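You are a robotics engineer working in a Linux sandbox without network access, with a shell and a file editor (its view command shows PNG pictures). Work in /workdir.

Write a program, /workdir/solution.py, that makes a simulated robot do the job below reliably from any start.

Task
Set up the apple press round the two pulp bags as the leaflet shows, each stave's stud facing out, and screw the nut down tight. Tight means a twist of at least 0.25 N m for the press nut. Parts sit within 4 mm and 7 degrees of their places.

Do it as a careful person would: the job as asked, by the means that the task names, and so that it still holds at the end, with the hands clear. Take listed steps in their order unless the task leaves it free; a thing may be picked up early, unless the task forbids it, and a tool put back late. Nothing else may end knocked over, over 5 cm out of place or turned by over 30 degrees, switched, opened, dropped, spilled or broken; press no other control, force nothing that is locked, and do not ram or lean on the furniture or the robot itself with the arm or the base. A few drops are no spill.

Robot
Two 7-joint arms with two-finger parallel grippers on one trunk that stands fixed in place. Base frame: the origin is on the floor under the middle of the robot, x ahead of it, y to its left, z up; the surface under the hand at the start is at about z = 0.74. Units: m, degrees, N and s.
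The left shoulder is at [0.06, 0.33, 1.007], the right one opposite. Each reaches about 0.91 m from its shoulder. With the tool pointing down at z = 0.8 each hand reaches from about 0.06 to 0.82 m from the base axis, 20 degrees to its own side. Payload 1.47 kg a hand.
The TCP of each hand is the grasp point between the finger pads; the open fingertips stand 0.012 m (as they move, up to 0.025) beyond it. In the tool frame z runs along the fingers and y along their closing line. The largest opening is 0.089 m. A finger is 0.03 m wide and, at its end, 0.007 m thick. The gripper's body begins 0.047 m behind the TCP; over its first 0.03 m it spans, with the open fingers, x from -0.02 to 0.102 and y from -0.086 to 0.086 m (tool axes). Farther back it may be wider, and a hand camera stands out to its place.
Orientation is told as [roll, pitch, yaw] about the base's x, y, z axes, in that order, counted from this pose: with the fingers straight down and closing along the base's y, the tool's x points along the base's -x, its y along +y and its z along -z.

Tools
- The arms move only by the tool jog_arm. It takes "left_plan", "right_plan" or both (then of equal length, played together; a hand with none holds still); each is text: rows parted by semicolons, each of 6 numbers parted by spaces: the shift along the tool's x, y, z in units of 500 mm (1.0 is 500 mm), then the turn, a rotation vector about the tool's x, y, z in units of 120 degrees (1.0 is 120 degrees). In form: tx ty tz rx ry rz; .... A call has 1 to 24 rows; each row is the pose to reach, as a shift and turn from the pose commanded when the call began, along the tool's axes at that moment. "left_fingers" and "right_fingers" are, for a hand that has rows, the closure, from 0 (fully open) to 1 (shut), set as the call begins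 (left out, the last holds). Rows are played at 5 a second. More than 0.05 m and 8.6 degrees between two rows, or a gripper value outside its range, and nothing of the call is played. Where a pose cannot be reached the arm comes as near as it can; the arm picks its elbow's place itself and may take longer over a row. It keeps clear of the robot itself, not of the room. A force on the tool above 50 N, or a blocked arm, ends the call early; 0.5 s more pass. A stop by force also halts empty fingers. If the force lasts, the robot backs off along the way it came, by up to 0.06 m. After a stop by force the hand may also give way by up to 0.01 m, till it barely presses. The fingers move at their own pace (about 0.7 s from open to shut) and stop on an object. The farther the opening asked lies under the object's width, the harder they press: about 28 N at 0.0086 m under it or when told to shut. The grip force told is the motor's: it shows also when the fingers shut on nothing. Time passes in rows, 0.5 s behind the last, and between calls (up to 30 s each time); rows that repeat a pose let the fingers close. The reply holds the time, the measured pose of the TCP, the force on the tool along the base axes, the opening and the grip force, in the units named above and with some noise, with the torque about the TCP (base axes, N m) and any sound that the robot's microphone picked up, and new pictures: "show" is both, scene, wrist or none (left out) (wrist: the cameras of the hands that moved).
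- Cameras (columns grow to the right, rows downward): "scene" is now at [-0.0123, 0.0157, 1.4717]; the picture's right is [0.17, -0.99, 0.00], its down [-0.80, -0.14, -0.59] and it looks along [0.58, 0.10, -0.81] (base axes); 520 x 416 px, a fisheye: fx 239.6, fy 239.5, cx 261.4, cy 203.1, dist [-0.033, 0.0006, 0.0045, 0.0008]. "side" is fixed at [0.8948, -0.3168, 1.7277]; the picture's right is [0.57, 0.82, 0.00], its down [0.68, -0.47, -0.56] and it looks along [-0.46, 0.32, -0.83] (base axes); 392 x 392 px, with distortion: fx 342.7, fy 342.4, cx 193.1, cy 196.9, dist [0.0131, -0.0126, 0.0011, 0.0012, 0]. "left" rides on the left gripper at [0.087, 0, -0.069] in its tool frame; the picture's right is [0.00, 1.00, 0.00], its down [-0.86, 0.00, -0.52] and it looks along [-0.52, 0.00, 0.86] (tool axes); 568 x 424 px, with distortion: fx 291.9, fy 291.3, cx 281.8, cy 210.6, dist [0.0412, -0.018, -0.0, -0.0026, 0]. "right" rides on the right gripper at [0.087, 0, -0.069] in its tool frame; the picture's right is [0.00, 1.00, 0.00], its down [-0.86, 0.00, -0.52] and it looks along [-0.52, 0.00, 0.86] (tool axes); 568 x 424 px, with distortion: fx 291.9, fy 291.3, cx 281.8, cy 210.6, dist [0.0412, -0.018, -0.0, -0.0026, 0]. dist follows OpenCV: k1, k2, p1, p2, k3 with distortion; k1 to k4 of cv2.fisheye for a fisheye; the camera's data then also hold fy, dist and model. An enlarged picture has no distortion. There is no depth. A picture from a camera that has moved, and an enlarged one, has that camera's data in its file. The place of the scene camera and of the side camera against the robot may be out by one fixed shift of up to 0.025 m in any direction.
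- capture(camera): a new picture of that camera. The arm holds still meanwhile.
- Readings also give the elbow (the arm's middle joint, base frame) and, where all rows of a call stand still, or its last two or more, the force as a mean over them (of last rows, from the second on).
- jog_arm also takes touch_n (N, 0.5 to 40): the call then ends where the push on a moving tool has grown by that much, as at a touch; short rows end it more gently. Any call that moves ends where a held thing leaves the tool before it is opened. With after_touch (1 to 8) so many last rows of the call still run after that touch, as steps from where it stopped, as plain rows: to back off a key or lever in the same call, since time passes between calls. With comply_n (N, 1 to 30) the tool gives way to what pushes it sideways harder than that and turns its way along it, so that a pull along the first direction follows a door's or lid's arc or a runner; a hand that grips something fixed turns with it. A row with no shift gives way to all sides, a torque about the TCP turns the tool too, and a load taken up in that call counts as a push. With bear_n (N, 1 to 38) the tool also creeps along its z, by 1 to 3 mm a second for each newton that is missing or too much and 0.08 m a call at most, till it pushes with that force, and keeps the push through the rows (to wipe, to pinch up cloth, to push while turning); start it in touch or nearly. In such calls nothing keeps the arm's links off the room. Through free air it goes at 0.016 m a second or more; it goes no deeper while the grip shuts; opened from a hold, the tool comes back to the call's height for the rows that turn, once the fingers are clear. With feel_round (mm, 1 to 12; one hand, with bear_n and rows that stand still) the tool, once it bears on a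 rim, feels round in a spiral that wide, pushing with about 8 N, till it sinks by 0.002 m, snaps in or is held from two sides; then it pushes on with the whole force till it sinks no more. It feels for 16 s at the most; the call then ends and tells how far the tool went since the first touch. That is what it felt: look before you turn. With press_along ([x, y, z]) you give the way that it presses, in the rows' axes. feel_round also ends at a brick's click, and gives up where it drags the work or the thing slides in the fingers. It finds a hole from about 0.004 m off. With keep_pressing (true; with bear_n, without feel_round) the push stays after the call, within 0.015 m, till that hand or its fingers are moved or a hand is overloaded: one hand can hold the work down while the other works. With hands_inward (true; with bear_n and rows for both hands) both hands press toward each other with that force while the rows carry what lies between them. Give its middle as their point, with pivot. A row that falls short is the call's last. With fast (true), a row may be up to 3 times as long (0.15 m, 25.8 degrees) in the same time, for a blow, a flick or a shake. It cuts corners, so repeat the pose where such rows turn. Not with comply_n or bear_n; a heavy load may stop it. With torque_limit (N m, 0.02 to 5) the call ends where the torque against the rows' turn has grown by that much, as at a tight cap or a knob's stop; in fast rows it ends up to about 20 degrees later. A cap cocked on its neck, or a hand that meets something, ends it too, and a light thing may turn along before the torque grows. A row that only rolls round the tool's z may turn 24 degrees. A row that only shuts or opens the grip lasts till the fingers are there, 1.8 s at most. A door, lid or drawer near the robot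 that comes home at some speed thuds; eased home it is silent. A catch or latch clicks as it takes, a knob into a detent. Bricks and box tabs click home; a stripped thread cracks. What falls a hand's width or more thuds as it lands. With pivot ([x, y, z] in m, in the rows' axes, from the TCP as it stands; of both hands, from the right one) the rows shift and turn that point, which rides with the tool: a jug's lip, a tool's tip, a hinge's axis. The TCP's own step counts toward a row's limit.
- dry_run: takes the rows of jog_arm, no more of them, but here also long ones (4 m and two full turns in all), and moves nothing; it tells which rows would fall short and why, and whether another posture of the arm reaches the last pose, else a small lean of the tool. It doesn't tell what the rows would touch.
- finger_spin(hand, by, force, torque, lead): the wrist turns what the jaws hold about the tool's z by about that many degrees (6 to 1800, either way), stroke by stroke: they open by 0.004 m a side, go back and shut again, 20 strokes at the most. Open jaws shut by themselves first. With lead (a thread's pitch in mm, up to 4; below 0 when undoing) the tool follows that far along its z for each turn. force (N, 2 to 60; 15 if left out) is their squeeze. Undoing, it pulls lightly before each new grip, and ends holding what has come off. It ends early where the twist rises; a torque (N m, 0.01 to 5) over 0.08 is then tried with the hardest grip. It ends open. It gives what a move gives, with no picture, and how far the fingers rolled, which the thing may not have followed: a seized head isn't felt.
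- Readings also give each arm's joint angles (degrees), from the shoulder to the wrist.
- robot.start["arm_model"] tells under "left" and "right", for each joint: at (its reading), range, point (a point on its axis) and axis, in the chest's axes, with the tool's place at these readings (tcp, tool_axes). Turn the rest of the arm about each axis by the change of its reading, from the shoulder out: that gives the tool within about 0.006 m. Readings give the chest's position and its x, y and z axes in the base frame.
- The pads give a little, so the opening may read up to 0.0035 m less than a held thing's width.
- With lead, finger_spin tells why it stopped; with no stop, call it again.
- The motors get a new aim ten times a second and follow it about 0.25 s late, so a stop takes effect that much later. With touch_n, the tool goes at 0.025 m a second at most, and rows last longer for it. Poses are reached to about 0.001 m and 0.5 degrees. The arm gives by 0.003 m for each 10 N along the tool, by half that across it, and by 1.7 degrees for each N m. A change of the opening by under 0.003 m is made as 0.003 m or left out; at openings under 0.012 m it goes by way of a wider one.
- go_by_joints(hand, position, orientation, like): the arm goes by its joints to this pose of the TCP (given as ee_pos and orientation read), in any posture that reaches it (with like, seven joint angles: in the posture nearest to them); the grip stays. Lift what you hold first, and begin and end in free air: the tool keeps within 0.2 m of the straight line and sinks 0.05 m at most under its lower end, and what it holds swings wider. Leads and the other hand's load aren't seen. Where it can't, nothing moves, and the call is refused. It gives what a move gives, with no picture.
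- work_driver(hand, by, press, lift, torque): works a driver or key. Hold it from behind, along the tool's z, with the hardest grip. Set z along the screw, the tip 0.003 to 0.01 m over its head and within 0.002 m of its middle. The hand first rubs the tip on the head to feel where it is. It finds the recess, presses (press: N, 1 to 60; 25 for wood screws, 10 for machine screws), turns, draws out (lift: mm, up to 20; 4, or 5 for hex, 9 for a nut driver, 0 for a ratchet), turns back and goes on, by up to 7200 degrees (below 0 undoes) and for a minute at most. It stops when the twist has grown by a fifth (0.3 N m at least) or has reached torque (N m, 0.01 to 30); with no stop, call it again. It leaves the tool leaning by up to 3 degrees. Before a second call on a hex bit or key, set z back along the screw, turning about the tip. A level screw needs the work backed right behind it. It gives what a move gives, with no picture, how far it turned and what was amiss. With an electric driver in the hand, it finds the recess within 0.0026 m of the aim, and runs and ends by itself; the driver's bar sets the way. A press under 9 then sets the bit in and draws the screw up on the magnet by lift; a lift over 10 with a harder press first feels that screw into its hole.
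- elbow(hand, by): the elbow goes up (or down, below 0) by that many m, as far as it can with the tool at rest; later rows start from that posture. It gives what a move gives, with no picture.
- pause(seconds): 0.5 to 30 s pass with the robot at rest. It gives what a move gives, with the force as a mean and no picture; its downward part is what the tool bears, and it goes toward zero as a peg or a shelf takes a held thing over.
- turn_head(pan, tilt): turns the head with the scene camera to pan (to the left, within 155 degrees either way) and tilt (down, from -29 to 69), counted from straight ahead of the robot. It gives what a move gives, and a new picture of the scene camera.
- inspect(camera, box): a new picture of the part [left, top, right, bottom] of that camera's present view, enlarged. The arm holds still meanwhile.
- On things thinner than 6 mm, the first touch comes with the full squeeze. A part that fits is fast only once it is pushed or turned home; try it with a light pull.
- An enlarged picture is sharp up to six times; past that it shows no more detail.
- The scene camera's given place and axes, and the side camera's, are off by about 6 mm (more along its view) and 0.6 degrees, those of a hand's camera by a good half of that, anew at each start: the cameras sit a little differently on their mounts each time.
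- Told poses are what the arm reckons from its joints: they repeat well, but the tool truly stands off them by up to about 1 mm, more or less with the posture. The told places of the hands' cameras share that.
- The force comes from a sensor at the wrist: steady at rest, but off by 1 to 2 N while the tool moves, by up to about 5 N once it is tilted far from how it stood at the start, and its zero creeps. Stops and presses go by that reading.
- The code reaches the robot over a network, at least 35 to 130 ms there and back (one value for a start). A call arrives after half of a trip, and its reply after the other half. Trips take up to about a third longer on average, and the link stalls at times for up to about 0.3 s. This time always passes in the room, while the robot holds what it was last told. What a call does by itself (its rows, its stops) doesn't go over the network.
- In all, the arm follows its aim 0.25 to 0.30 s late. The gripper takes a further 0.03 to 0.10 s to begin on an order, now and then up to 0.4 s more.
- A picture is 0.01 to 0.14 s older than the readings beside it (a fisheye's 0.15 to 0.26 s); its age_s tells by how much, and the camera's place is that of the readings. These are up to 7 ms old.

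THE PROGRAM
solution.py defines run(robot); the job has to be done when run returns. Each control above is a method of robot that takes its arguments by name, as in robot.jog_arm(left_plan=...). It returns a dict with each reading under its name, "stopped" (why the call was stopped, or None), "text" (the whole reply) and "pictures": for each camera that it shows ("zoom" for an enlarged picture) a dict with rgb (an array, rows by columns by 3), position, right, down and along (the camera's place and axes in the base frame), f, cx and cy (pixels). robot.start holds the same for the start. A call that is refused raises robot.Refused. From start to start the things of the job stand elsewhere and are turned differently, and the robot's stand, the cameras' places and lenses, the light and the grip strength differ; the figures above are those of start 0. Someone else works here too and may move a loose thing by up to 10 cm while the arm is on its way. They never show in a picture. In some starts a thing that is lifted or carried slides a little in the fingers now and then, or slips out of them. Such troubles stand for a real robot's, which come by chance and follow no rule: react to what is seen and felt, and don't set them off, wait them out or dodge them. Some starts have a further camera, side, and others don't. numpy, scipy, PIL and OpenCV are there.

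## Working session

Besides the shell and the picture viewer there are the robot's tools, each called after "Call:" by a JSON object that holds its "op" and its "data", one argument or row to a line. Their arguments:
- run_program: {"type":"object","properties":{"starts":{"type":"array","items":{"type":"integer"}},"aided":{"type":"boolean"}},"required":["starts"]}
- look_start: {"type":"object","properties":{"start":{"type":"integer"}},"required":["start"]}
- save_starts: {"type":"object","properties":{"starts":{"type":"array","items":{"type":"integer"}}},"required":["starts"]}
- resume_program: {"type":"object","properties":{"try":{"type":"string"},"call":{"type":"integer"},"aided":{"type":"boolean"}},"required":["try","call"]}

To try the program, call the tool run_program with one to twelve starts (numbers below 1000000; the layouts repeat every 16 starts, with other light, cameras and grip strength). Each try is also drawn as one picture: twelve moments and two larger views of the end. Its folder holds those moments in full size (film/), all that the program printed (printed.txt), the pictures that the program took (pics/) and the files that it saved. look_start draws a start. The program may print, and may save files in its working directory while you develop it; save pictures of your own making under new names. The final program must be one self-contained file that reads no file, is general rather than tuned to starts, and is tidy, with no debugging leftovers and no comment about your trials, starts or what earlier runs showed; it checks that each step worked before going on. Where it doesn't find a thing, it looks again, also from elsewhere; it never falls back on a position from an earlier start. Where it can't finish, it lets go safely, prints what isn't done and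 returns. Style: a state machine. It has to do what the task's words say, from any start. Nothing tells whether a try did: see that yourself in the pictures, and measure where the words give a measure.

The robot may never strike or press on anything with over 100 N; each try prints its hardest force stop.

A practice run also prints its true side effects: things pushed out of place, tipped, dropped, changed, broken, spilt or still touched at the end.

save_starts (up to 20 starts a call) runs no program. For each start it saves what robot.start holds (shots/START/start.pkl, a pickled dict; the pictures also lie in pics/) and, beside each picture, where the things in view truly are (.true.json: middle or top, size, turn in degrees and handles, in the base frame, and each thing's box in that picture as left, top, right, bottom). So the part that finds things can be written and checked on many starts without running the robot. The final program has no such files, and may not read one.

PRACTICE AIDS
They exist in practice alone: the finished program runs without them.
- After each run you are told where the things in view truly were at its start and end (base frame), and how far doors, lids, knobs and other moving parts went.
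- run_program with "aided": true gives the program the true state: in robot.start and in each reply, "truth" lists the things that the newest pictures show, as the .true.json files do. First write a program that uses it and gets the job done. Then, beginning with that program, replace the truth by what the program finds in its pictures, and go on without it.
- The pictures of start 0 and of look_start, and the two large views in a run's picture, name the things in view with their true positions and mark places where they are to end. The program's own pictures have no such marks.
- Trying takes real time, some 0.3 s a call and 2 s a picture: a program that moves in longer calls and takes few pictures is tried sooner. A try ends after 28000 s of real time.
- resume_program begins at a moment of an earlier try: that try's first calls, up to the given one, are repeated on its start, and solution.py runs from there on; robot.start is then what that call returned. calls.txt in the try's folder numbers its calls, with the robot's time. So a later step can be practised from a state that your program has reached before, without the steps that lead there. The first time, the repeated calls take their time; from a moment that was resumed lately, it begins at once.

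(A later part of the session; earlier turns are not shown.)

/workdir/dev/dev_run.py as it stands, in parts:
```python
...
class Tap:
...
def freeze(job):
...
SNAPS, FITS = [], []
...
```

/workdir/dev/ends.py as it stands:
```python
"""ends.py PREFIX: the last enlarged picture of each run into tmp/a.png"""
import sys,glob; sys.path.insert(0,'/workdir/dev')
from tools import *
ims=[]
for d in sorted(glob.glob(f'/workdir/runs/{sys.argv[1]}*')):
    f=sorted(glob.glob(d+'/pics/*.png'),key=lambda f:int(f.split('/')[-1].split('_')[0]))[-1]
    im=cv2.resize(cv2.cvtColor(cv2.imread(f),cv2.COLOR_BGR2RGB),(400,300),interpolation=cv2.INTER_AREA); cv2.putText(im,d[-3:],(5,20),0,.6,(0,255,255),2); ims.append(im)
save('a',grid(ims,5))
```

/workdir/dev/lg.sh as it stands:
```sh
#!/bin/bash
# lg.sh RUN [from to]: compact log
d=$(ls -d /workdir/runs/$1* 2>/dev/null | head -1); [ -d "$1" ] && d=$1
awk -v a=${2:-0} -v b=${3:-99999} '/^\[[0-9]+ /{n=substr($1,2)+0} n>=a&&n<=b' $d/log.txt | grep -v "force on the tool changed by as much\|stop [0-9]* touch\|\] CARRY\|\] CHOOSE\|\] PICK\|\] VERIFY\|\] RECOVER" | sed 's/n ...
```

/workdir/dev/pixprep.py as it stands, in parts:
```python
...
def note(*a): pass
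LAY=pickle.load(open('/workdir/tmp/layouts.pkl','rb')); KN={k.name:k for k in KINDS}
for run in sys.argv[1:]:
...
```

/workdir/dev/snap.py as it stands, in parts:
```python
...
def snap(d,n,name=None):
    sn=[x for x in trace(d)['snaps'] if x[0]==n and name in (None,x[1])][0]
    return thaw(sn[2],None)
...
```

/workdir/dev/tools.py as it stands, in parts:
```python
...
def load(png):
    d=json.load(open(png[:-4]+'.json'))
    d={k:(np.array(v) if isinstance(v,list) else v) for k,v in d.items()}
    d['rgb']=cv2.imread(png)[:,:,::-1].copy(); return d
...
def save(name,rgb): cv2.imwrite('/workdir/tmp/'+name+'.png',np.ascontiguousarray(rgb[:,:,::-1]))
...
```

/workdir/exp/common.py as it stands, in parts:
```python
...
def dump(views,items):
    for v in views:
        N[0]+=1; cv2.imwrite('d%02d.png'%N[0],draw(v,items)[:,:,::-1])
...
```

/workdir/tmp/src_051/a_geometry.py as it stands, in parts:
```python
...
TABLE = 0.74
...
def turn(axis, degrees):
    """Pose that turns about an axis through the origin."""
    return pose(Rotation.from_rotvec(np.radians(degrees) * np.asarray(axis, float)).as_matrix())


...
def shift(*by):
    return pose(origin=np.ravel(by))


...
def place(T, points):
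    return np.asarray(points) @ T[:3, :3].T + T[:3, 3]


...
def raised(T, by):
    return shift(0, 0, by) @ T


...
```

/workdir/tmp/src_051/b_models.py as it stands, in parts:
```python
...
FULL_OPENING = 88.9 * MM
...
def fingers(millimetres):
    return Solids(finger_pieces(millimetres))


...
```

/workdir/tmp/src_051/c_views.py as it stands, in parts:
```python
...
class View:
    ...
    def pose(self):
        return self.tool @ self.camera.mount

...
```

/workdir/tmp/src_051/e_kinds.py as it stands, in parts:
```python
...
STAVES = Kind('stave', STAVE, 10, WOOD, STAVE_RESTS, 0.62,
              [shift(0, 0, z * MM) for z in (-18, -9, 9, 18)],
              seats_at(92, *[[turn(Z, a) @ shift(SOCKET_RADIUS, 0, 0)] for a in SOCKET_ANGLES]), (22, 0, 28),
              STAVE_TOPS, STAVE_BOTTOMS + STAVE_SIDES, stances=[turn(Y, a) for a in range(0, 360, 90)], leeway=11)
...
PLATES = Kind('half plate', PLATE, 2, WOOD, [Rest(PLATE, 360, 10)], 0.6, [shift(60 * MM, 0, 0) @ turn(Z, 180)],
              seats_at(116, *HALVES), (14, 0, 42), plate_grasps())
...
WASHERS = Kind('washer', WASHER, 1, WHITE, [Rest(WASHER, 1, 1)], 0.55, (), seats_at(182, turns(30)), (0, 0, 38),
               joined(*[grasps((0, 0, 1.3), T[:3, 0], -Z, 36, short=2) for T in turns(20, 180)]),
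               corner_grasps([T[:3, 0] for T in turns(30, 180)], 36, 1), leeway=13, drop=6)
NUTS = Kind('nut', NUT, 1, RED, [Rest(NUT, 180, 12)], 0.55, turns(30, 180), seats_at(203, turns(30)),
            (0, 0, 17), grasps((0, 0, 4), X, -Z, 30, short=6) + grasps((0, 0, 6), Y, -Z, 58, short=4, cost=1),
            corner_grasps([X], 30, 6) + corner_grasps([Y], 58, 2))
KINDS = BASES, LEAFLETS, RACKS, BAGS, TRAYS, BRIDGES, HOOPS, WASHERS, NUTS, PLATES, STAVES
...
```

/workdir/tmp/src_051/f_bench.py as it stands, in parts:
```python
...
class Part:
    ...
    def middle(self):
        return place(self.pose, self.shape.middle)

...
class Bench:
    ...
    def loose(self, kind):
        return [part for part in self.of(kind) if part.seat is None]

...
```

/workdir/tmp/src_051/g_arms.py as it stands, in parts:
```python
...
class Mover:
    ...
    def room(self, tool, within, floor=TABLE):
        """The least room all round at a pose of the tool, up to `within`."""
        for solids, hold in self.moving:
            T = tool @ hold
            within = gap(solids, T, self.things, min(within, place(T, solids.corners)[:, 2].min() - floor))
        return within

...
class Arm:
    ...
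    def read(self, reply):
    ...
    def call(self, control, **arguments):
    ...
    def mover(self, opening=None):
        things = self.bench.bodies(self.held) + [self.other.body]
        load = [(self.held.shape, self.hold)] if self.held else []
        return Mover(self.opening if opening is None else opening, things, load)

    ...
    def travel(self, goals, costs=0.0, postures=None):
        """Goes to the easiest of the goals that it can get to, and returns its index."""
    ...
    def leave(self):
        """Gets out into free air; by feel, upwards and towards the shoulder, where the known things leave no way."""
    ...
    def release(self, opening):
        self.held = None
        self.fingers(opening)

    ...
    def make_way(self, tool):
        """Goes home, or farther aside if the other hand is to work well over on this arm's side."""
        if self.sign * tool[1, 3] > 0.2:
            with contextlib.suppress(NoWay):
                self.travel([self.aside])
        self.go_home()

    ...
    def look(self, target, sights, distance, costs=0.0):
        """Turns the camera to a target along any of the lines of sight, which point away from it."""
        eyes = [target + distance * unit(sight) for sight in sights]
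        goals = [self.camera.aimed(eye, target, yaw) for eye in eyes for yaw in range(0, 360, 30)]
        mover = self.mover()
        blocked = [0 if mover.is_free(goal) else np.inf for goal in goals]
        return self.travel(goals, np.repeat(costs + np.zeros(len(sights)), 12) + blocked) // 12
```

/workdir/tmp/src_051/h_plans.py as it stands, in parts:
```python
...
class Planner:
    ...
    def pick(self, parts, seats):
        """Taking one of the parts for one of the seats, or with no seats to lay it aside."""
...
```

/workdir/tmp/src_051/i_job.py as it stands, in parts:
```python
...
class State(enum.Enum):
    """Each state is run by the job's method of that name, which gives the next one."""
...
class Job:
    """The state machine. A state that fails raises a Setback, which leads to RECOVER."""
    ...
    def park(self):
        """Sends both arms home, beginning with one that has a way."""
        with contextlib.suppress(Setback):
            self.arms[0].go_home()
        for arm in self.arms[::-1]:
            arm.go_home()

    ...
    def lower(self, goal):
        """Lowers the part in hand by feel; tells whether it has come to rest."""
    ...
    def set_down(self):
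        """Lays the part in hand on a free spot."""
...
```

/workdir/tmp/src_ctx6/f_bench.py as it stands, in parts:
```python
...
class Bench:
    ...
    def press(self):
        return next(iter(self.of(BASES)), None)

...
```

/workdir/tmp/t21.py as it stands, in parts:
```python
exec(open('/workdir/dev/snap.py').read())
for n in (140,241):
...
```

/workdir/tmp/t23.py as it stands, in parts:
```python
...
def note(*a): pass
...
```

```bash
cd /workdir; python3 dev/ends.py 052; python3 dev/drops.py 052 2>&1 | cut -c1-150; W=170 bash dev/lg.sh 052_start518 | grep -v nudge | sed -n '/LOOK Pick . hoop/,/Pick . washer/p' | cut -c1-170
```

```text
052_start514 stave PICK jog_arm call 212 grip 211 dt 1.6 from [ -1. 296.  34.] via [ -1. 296.  34.] to [ -1. 296. 119.] stopped in row 5 (left hand): 
Traceback (most recent call last):
  File "/workdir/dev/drops.py", line 11, in <module>
    g=max(k for k in range(1,n) if k in R and side+'_opening' in R[k][2] and R[k][1].get(side+'_fingers')==1)
ValueError: max() iterable argument is empty
[378 t=784,162] LOOK Pick r hoop at [435 -135 748] tip [0 89 26] z [0. -0. -1.] o0.027 way 2
 refit hoop True q 0.892 c 0.656 n 239.0 [-0.7 -0.9 -0.2 0. 0.2 0.2]
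 ease [-0.1 0.7 -0. 0.2 -0.1 -0.2] [0.8 0.2 -0.1]
 grip 17.9 [0.9 0.1 -0.3] [2.3 0.7 0.1]
 load hoop q 0.808 n 87.0 [0.3 0.2 0.7 -0. 0.5 -0. ]
[387 t=799,163] LINE_UP Placing r hoop at [435 -135 868] tip [535 11 889] z [-0. 0. -1.] o0.028 seat 0
 load hoop q 0.836 n 113.0 [0.5 2.3 -13.8 9.4 -0.3 0.3]
 load hoop q 0.794 n 121.0 [0. 0.7 -8.6 5.6 0.2 0.3]
 SETBACK the hoop has turned in the fingers, and may have knocked the staves
[395 t=815,164] SET_DOWN 
 feel True [-6.2 0. -28.2 -0.1 -0.1 0.1] [0.5 0. -2.6 -0.12 -0.17 -0.04]
[403 t=846,174] SURVEY 
 found press:1 leafl:1 rack:2 bag:2 tray:1 bridg:1 hoop:1 washe:1 nut:1 half :2 stave:10 
[410 t=853,175] TRUE_UP 
[417 t=866,177] LOOK Pick l hoop at [376 -141 749] tip [0 -89 27] z [-0. 0. -1.] o0.027 way 2
 refit hoop True q 0.831 c 0.567 n 152.0 [0.3 -0.1 -0.2 0. -0. 0. ]
 ease [1.5 0. 0.4 -0. 0. -0. ] [1.2 -0.2 0.3]
 grip 17.9 [1.6 0.3 0.3] [1.7 0.1 -0.5]
 load hoop q 0.9 n 150.0 [-0.3 -0.5 0.4 0.5 0.4 -0.2]
[426 t=887,178] LINE_UP Placing l hoop at [374 -141 868] tip [535 188 890] z [-0.01 0.01 -1. ] o0.028 seat 0
 load hoop q 0.9 n 150.0 [-0.1 -0. -0.1 -0. 0.1 -0.1]
 load hoop q 0.905 n 150.0 [-0. 0. -0. -0.1 -0.1 0. ]
 press press base q 0.727 n 103.0 [0.7 -0.9 -0. -0. -0. -0. ]
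 press press base q 0.884 n 299.0 [0.4 -0. -0.1 -0. -0. -0.1]
 load hoop q 0.934 n 293.0 [-0.6 0.4 0. -0.3 -0.6 0.2]
[433 t=903,178] SEAT 
 feel False [-0. -0.5 0.2 -0.1 -0.1 0.1] [1.2 0.4 -2.2 0.18 0.16 -0.01]
 seated hoop True q 0.8 n 97.0 [-0.1 0.1 -0.3 0.7 0.1 0.4]
[463 t=946,179] TRUE_UP 
[471 t=961,181] LOOK Pick l half plate at [419 564 761] tip [19 0 49] z [0. 0. -1.] o0.077 way 2
 refit half plate True q 0.794 c 0.997 n 201.0 [0.4 0.5 0.1 0. 0.2 -0.1]
 ease [-0. -0.3 -0.2 -0. 0.1 0.4] [1.3 0.3 0.3]
 grip 68.1 [1.3 0.4 0.7] [1.5 0.2 -0.7]
 stop 479 stopped in row 6 (left hand): the held thing left the tool; the commanded pose is now the measured one
 SETBACK the left arm was stopped (stopped in row 6 (left hand): the held thing left the tool; the commanded pose is now the measured one)
 SETBACK the half plate left the left hand
[481 t=980,181] SURVEY 
 found press:1 leafl:1 rack:2 bag:2 tray:1 bridg:1 hoop:1 washe:1 nut:1 half :2 stave:10 
[488 t=987,182] TRUE_UP 
 REFUSED go_by_joints it found no way there; nothing moved
[495 t=1002,184] LOOK Pick r half plate at [413 -337 762] tip [19 0 49] z [-0.01 0. -1. ] o0.077 way 2
 refit half plate True q 0.712 c 0.97 n 168.0 [-0.3 0.2 -0.9 0. 0.2 0.2]
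 ease [0.2 -0.9 -0.3 -0.1 -0.1 0.2] [0.9 0.5 0.1]
 grip 68.1 [0.8 0.5 0. ] [1.9 0.1 0.1]
 stop 503 stopped in row 7 (right hand): the held thing left the tool; the commanded pose is now the measured one
 SETBACK the half plate left the right hand
[504 t=1017,185] SURVEY 
 found press:1 leafl:1 rack:2 bag:2 tray:1 bridg:1 hoop:1 washe:1 nut:1 half :2 stave:10 
[544 t=1074,191] TRUE_UP 
[551 t=1093,194] LOOK Pick l half plate at [428 563 761] tip [23 0 46] z [0.21 0.05 -0.98] o0.077 way 2
 refit half plate True q 0.811 c 0.997 n 179.0 [0.3 0.3 -0.4 -0. 0. -0.1]
 ease [-0.3 -0. 0.6 0. -0.2 -0. ] [0.9 0.5 0.4]
 grip 68.1 [1.2 0.4 0.2] [2.2 0.5 -0.5]
[559 t=1110,194] LINE_UP Placing l half plate at [428 563 881] tip [535 123 901] z [0. -0.21 -0.98] o0.078 seat 0
 load half plate q 0.726 n 183.0 [0.2 0. -0.2 0.1 1.2 -0.1]
 press press base q 0.704 n 139.0 [0.4 0. -0. -0. -0. -0. ]
[562 t=1115,194] SEAT 
 feel True [1.3 0.2 -7.5 -0.2 0. -0. ] [1.3 0.4 0.8 -0.01 0.2 -0.07]
 seated half plate True q 0.793 n 178.0 [-0.2 0.4 0.3 0. 0.1 0. ]
[567 t=1123,195] LOOK Pick l half plate at [389 -336 761] tip [13 0 52] z [0.18 -0.1 -0.98] o0.077 way 2
 refit half plate True q 0.755 c 0.974 n 168.0 [0.1 0.3 0.3 -0. 0. -0.1]
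 ease [0.1 -0.1 0.3 0.1 -0. -0.4] [1.4 0.3 0.6]
 grip 68.1 [1.6 0.2 0.3] [2.2 0.5 -0.8]
 stop 574 stopped in row 7 (left hand): the held thing left the tool; the commanded pose is now the measured one
 SETBACK the half plate left the left hand
[575 t=1137,195] SURVEY 
 found press:1 leafl:1 rack:2 bag:2 tray:1 bridg:1 hoop:1 washe:1 nut:1 half :2 stave:10 
[583 t=1150,196] TRUE_UP 
[590 t=1164,198] LOOK Pick r half plate at [372 -309 762] tip [23 0 46] z [-0.2 0.07 -0.98] o0.077 way 2
 refit half plate True q 0.689 c 0.994 n 199.0 [-0.7 0.5 -1.4 -0. 0.2 -0.1]
 ease [0.7 0.2 0.3 -0.2 -0.1 -0.4] [0.9 1. -0.7]
 grip 68.1 [1.1 0.8 -0.6] [1.9 0.6 0. ]
[599 t=1181,199] LINE_UP Placing r half plate at [415 -309 881] tip [535 76 902] z [-0. 0.21 -0.98] o0.078 seat 1
 load half plate q 0.803 n 191.0 [0.9 -0.2 -0.7 0.1 -2.5 0.3]
 press press base q 0.844 n 248.0 [-0.6 0.4 0.1 -0. -0. -0.1]
[602 t=1186,199] SEAT 
 feel True [-1.8 0.4 -7.8 0.3 0. 0.2] [1.5 0.7 -0.3 -0.12 0.22 0.02]
 seated half plate True q 0.737 n 129.0 [-0.5 -0.2 0.3 -0.1 1.2 -0.1]
[607 t=1194,199] LOOK Pick r bridge at [325 150 753] tip [0 0 31] z [-0. -0. -1.] o0.049 way 2
 refit bridge True q 0.92 c 0.942 n 121.0 [-0.5 -0.2 -0.1 0. 0. 0.1]
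 ease [-0. -0.4 -15.7 -0.2 -0.1 -0.1] [1.1 0.1 0.1]
 SETBACK the fingers met something on their way to the bridge
[616 t=1209,199] SURVEY 
 refit bridge False q 0.113 c 0.174 n 372.0 [-1.8 0.1 0. -0. -0. 7.9]
 found press:1 leafl:1 rack:2 bag:2 tray:1 bridg:1 hoop:1 washe:1 nut:1 half :2 stave:10 
[624 t=1221,201] LOOK Pick l bridge at [378 146 753] tip [0 0 31] z [0. -0. -1.] o0.049 way 2
 refit bridge True q 0.914 c 0.942 n 121.0 [-0.2 0.3 0.1 -0. -0. 0.2]
 ease [0.3 -0.7 0.2 0. 0.1 -0.3] [0.9 0.1 0.7]
 grip 40.0 [0.9 0.2 0.7] [2.3 0.7 -1. ]
[631 t=1234,201] LINE_UP Placing l bridge at [378 146 873] tip [535 100 929] z [0. 0. -1.] o0.05 seat 0
 load bridge q 0.87 n 136.0 [-0.2 -0.2 -0.1 0. -0.1 0.2]
 press press base q 0.749 n 128.0 [0.9 -0.2 0. 0. 0. 0.1]
[635 t=1239,201] SEAT 
 feel True [-0.5 0.1 -8.2 -0.1 -0.1 -0. ] [1. -0.1 0.6 0.03 0.07 -0.04]
 seated bridge True q 0.858 n 115.0 [0.3 -0. 0.6 0.3 -0.3 0. ]
[640 t=1247,203] LOOK Pick l washer at [335 67 744] tip [0 0 26] z [0. -0. -1.] o0.045 way 2
```

View /workdir/tmp/a.png

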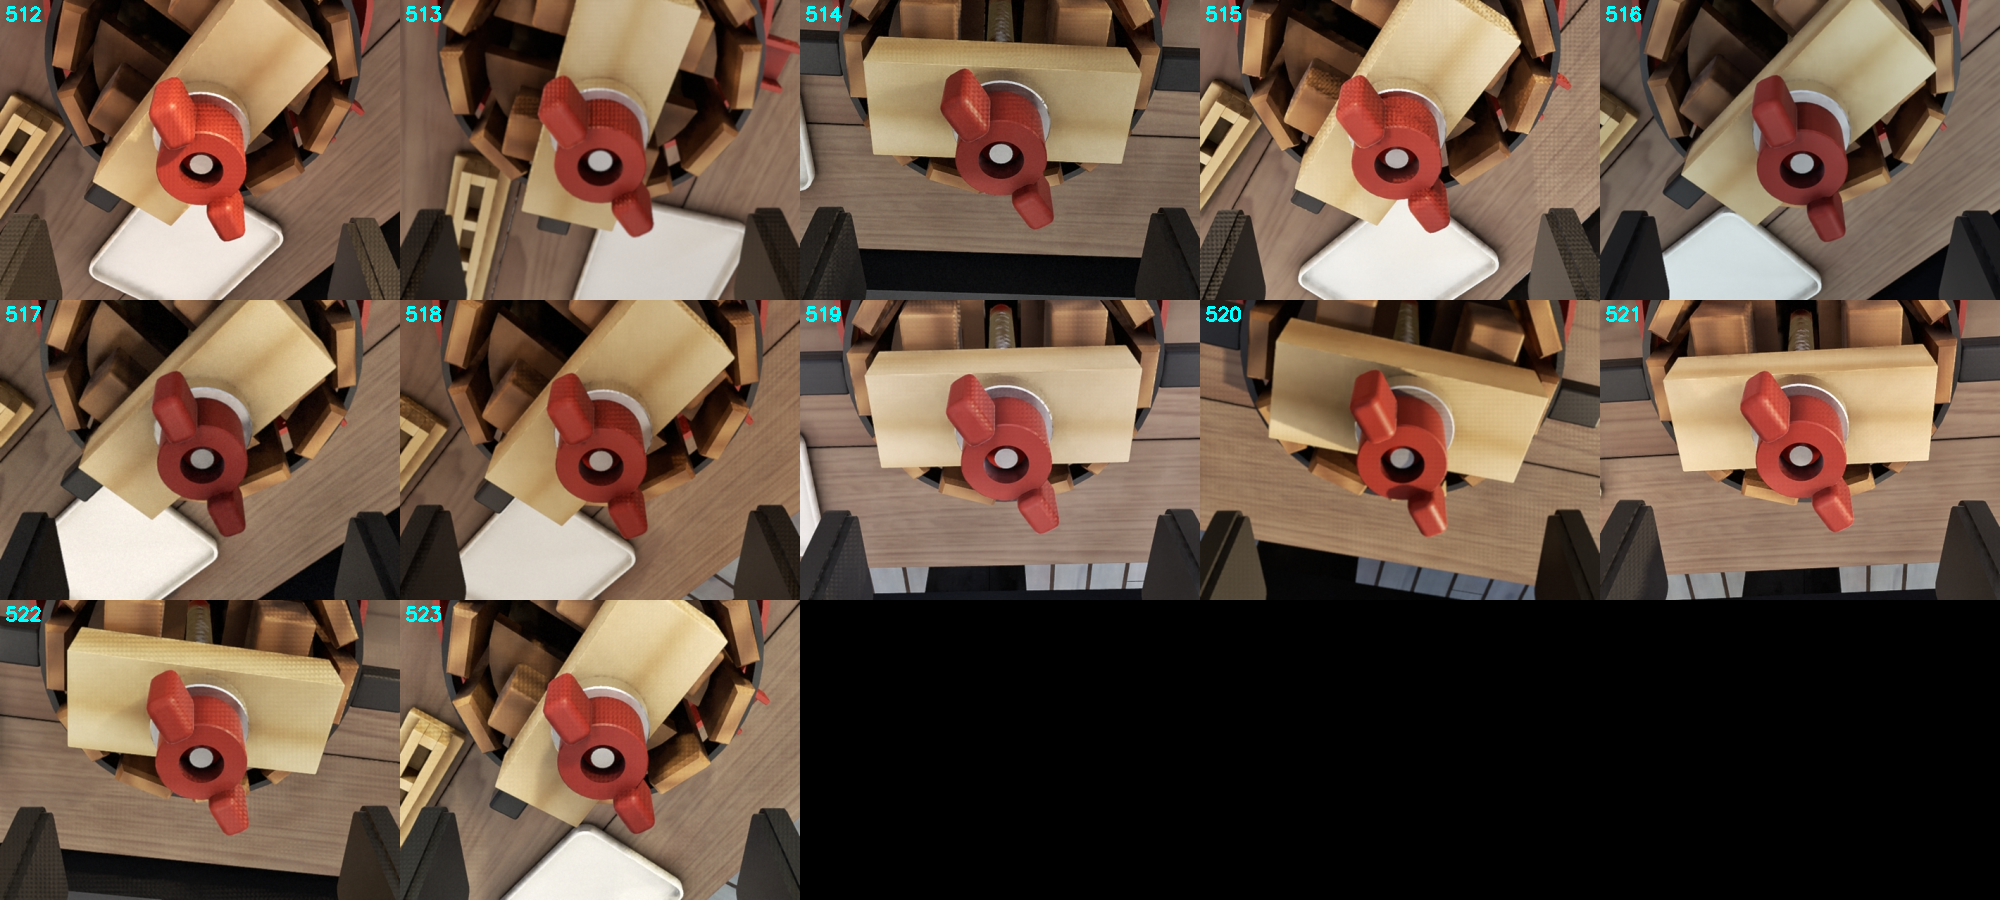

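```bash
cd /workdir; cat > tmp/t22.py <<'E'
exec(open('/workdir/dev/snap.py').read())
L=pickle.load(open('/workdir/tmp/layouts.pkl','rb'))
im=np.full((4*330,4*480,3),255,np.uint8); spots=[]
for k,ps in sorted(L.items()):
    P=ps[0][1]; o=np.array([(k%4)*480+240,(k//4)*330+165])
    for n,T in ps:
        kind=[x for x in KINDS if x.name==n][0]
        for piece in kind.shape.pieces:
            q=(place(T,piece)-P[:3,3])[:,:2]*1000*.38
            pts=(o+np.c_[-q[:,1],-q[:,0]]).astype(np.int32)
            cv2.polylines(im,[cv2.convexHull(pts)],True,(200,0,0) if n=='stave' else (0,0,0),1)
        if n=='stave': spots.append((place(T,kind.shape.middle)-P[:3,3])[:2].round(3).tolist())
    cv2.putText(im,str(k),tuple((o-[230,145]).tolist()),0,.7,(0,0,255),2)
save('a',im); print(len(spots)); open('/workdir/tmp/spots.txt','w').write(repr(spots))
E
python3 tmp/t22.py
```

```text
160
```

View /workdir/tmp/a.png

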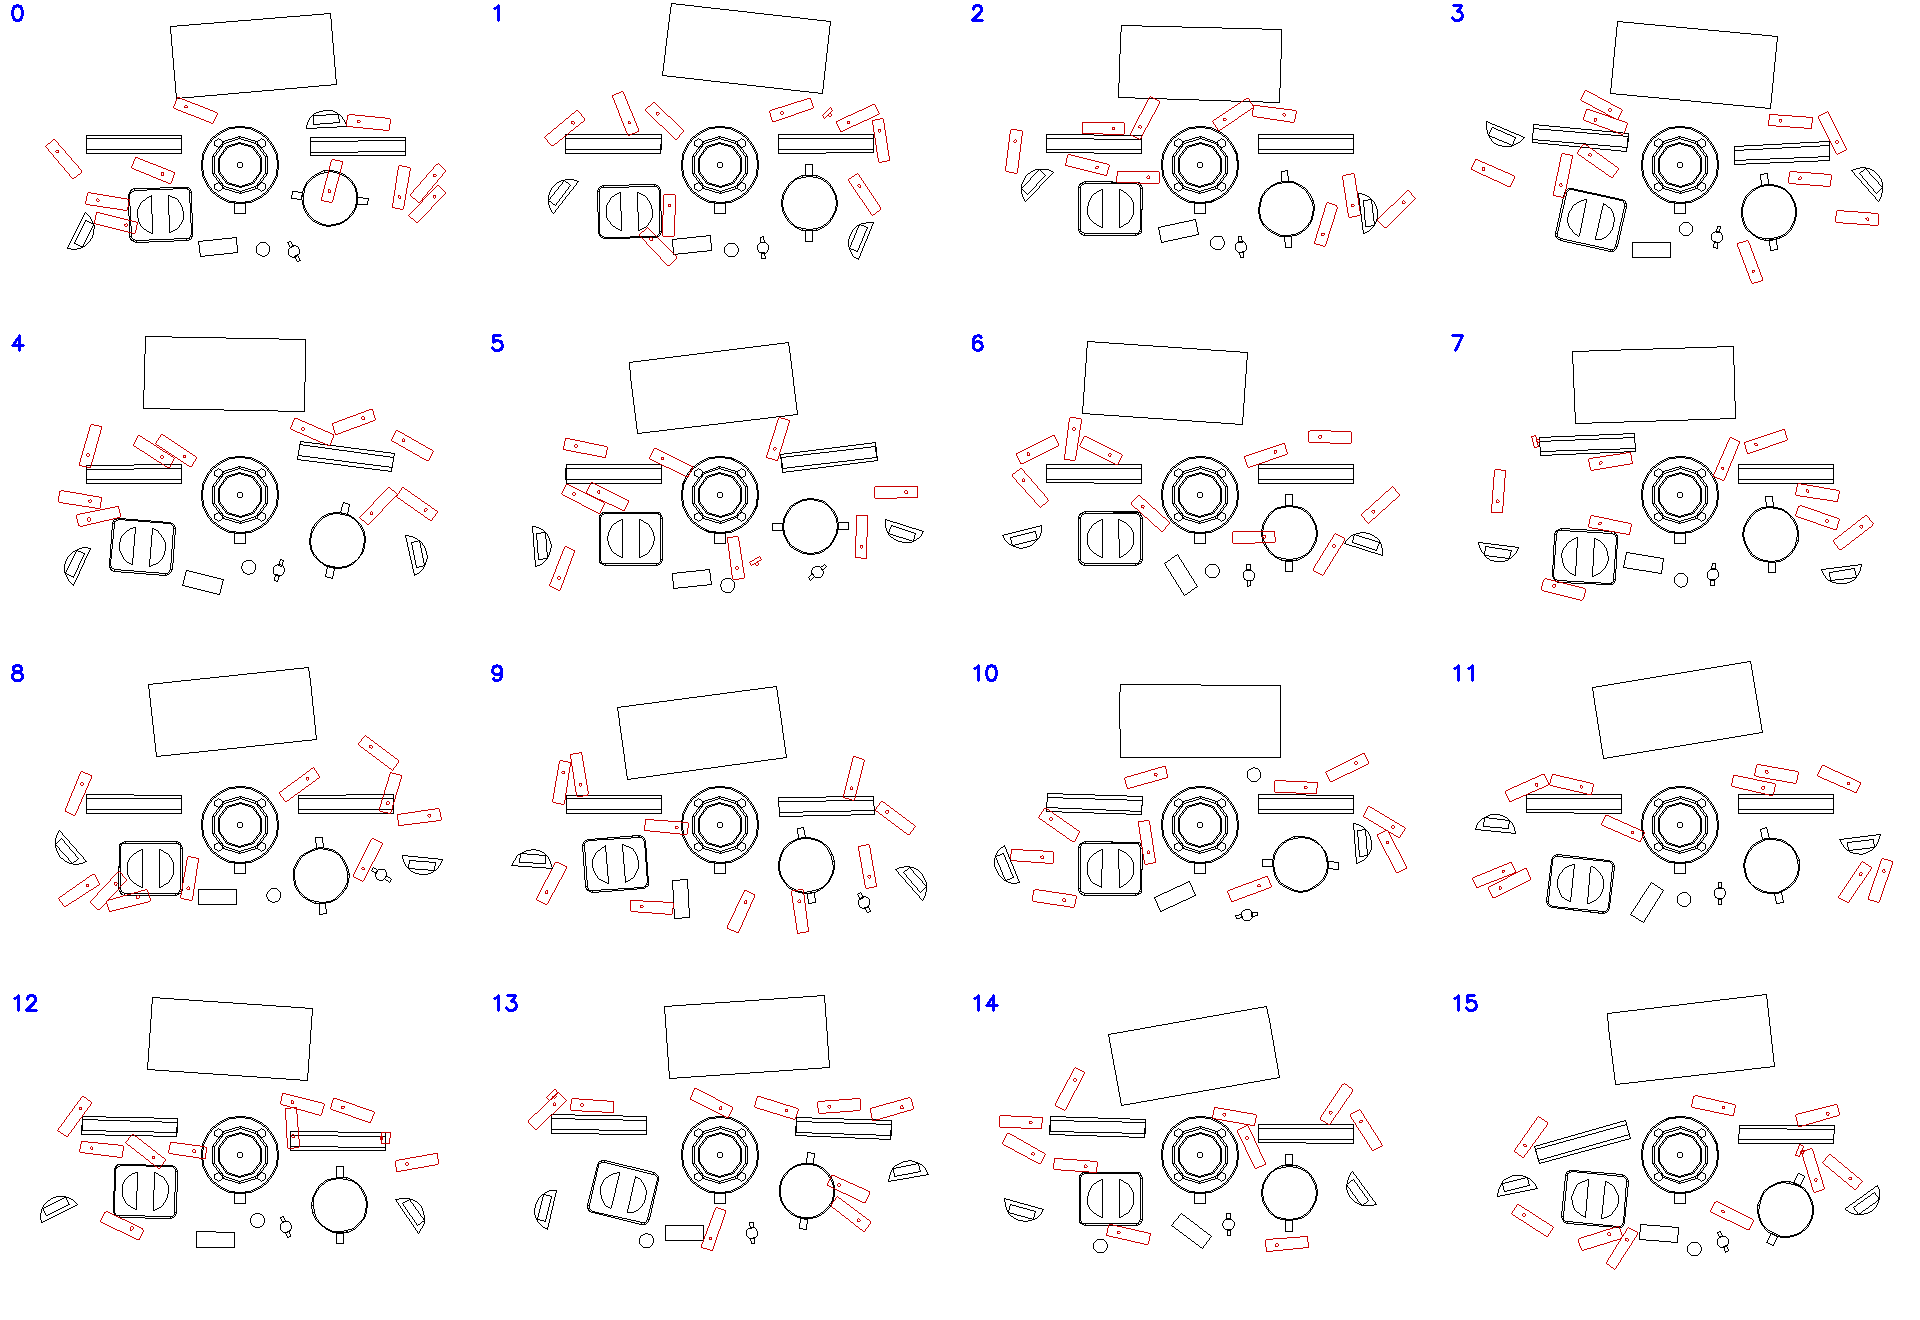

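```bash
cd /workdir; python3 - <<'E'
spots=open('tmp/spots.txt').read()
open('exp/scramble.py','w').write('''

SPOTS = np.array(%s)
_run = run


def scramble(robot):
    tap = Tap(robot); job = Job(tap); rng = np.random.default_rng(int(robot.start['pictures']['left']['rgb'].sum()))
    state = State.FIND_PRESS
    while state is not State.CHOOSE:
        try: state = getattr(job, state.name.lower())()
        except Setback: state = State.FIND_PRESS; job.setbacks += 1
    moved, P = [], job.bench.press.pose[:3, 3]
    for kind in [k for k in (WASHERS, NUTS, PLATES) if rng.random() < 0.3] + [STAVES] * 10:
        parts = [p for p in job.bench.loose(kind) if p not in moved]
        job.seats, job.plan = [], job.planner.pick(parts, [])[1]
        if not job.plan: continue
        moved.append(job.plan.part)
        try:
            if job.look() is not State.PICK: continue
            job.pick()
            arm = job.holder; part = arm.held; goals = []; mover = arm.mover(arm.width + 0.012)
            while len(goals) < 40:
                spot = SPOTS[rng.integers(len(SPOTS))] + rng.normal(0, 0.02, 2)
                if spot[1] * np.sign(part.middle[1] - P[1]) < 0 or np.linalg.norm(spot) < 0.135 or spot[0] < -0.23: continue
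                T = shift(*(P[:2] + spot), part.middle[2]) @ turn(Z, rng.uniform(0, 360)) @ shift(-part.middle) @ arm.tool
                T = raised(T, TABLE + 0.003 - place(T @ arm.hold, part.shape.corners)[:, 2].min())
                if kind is not STAVES:
                    if mover.room(T, 0.008, 0) >= 0.008: goals.append(T)
                    continue
                h = next((h for h in np.arange(0, 0.07, 0.005) if mover.room(raised(T, h), 0.005) >= 0.005), None)
                if h is not None and (h < 0.02 or rng.random() < 0.35): goals.append(raised(T, h))
            arm.other.make_way(arm.tool)
            arm.travel(goals, np.arange(40) * 3.0)
            arm.release(arm.width + 0.012); arm.leave()
        except Setback as e:
            note('   scramble:', e)
            with contextlib.suppress(Setback):
                for arm in job.arms:
                    if arm.held: job.set_down()
                    arm.leave()
    job.park()
    for arm in job.arms: arm.fingers(FULL_OPENING)
    return tap


def run(robot):
    tap = scramble(robot); SNAPS.clear(); note('SCRAMBLED', tap.n)
    job = Job(tap); job.arms[0].call('pause', seconds=0.5); print('scrambled at call', tap.n)
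    try:
        job.run()
    except Exception:
        note(traceback.format_exc()); print(traceback.format_exc()[-1200:])
    finally:
        note('END', tap.n, tap.t, time.process_time())
        SNAPS.append((tap.n, 'finish', freeze(job)))
        pickle.dump(dict(snaps=SNAPS, replies=tap.replies), open('trace.pkl', 'wb'))
    return job
''' % spots)
E
python3 dev/build.py exp/scramble.py; cat dev/lib.py | head -20; sed -n '/class Camera/,/def window/p' src/c_views.py
```

```text
2739 lines
import glob, sys, pickle, json, time
sys.path.insert(0,'/workdir/dev')
for f in sorted(glob.glob(__import__('os').environ.get('SRC','/workdir/src')+'/[a-y]_*.py')): exec(compile(open(f).read(),f,'exec'))
from tools import save, grid, load
R0=np.diag([-1.,1,-1])
def tool_of(r,side): return pose(Rotation.from_euler('xyz',r[side+'_orientation'],degrees=True).as_matrix()@R0,r[side+'_ee_pos'])
NOM=pose(np.array([[0,1,0],[-0.8556,0,-0.5176],[-0.5176,0,0.8556]]).T,[0.087,0,-0.069])
def told_of(p): return pose(Rotation.from_matrix(np.column_stack([p['right'],p['down'],p['along']])).as_matrix(),p['position'])
def load_rec(s):
    rec=pickle.load(open(glob.glob(f'/workdir/runs/00[67]_start{s}/rec.pkl')[0],'rb'))
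    cams={}; vs=[]
    for r in rec:
        T=told_of(r['pic'])@inverse(NOM)
        if r['side'] not in cams: cams[r['side']]=Camera(r['pic'],T)
        v=View(r['pic'],cams[r['side']],T,0.0889); v.side=r['side']; v.tag=r['tag']; vs.append(v)
    return cams,vs
def truth(s):
    th={}
    for f in glob.glob(f'/workdir/shots/{s%16}/pics/*.true.json'):
        for t in json.load(open(f))['things']: th[(t['name'],tuple(t['centre']))]=t
class Camera:
    """A hand camera: where it sits on the tool, and how it shows colours."""

    def __init__(self, picture, tool):
        axes = np.column_stack([picture['right'], picture['down'], picture['along']])
        self.mount = self.told = inverse(tool) @ pose(Rotation.from_matrix(axes).as_matrix(), picture['position'])
        self.f, self.centre = picture['f'], np.array([picture['cx'], picture['cy']])
        self.size = np.array(picture['rgb'].shape[1::-1])
        self.bench_colour = None

    def learn_colours(self, views):
        self.bench_colour = commonest_colour(views)
        colours.cache_clear()

    def aimed(self, eye, target, yaw, above=6):
        """Tool pose that shows the target a little above the picture's middle, turned by yaw."""
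        along, up = unit(np.subtract(target, eye)), turn(Z, yaw)[:3, 1] + 0.01 * Z
        return frame(eye, np.cross(along, up), along) @ turn(X, -above) @ inverse(self.mount)

    def window(self, tool, target, radius):
```

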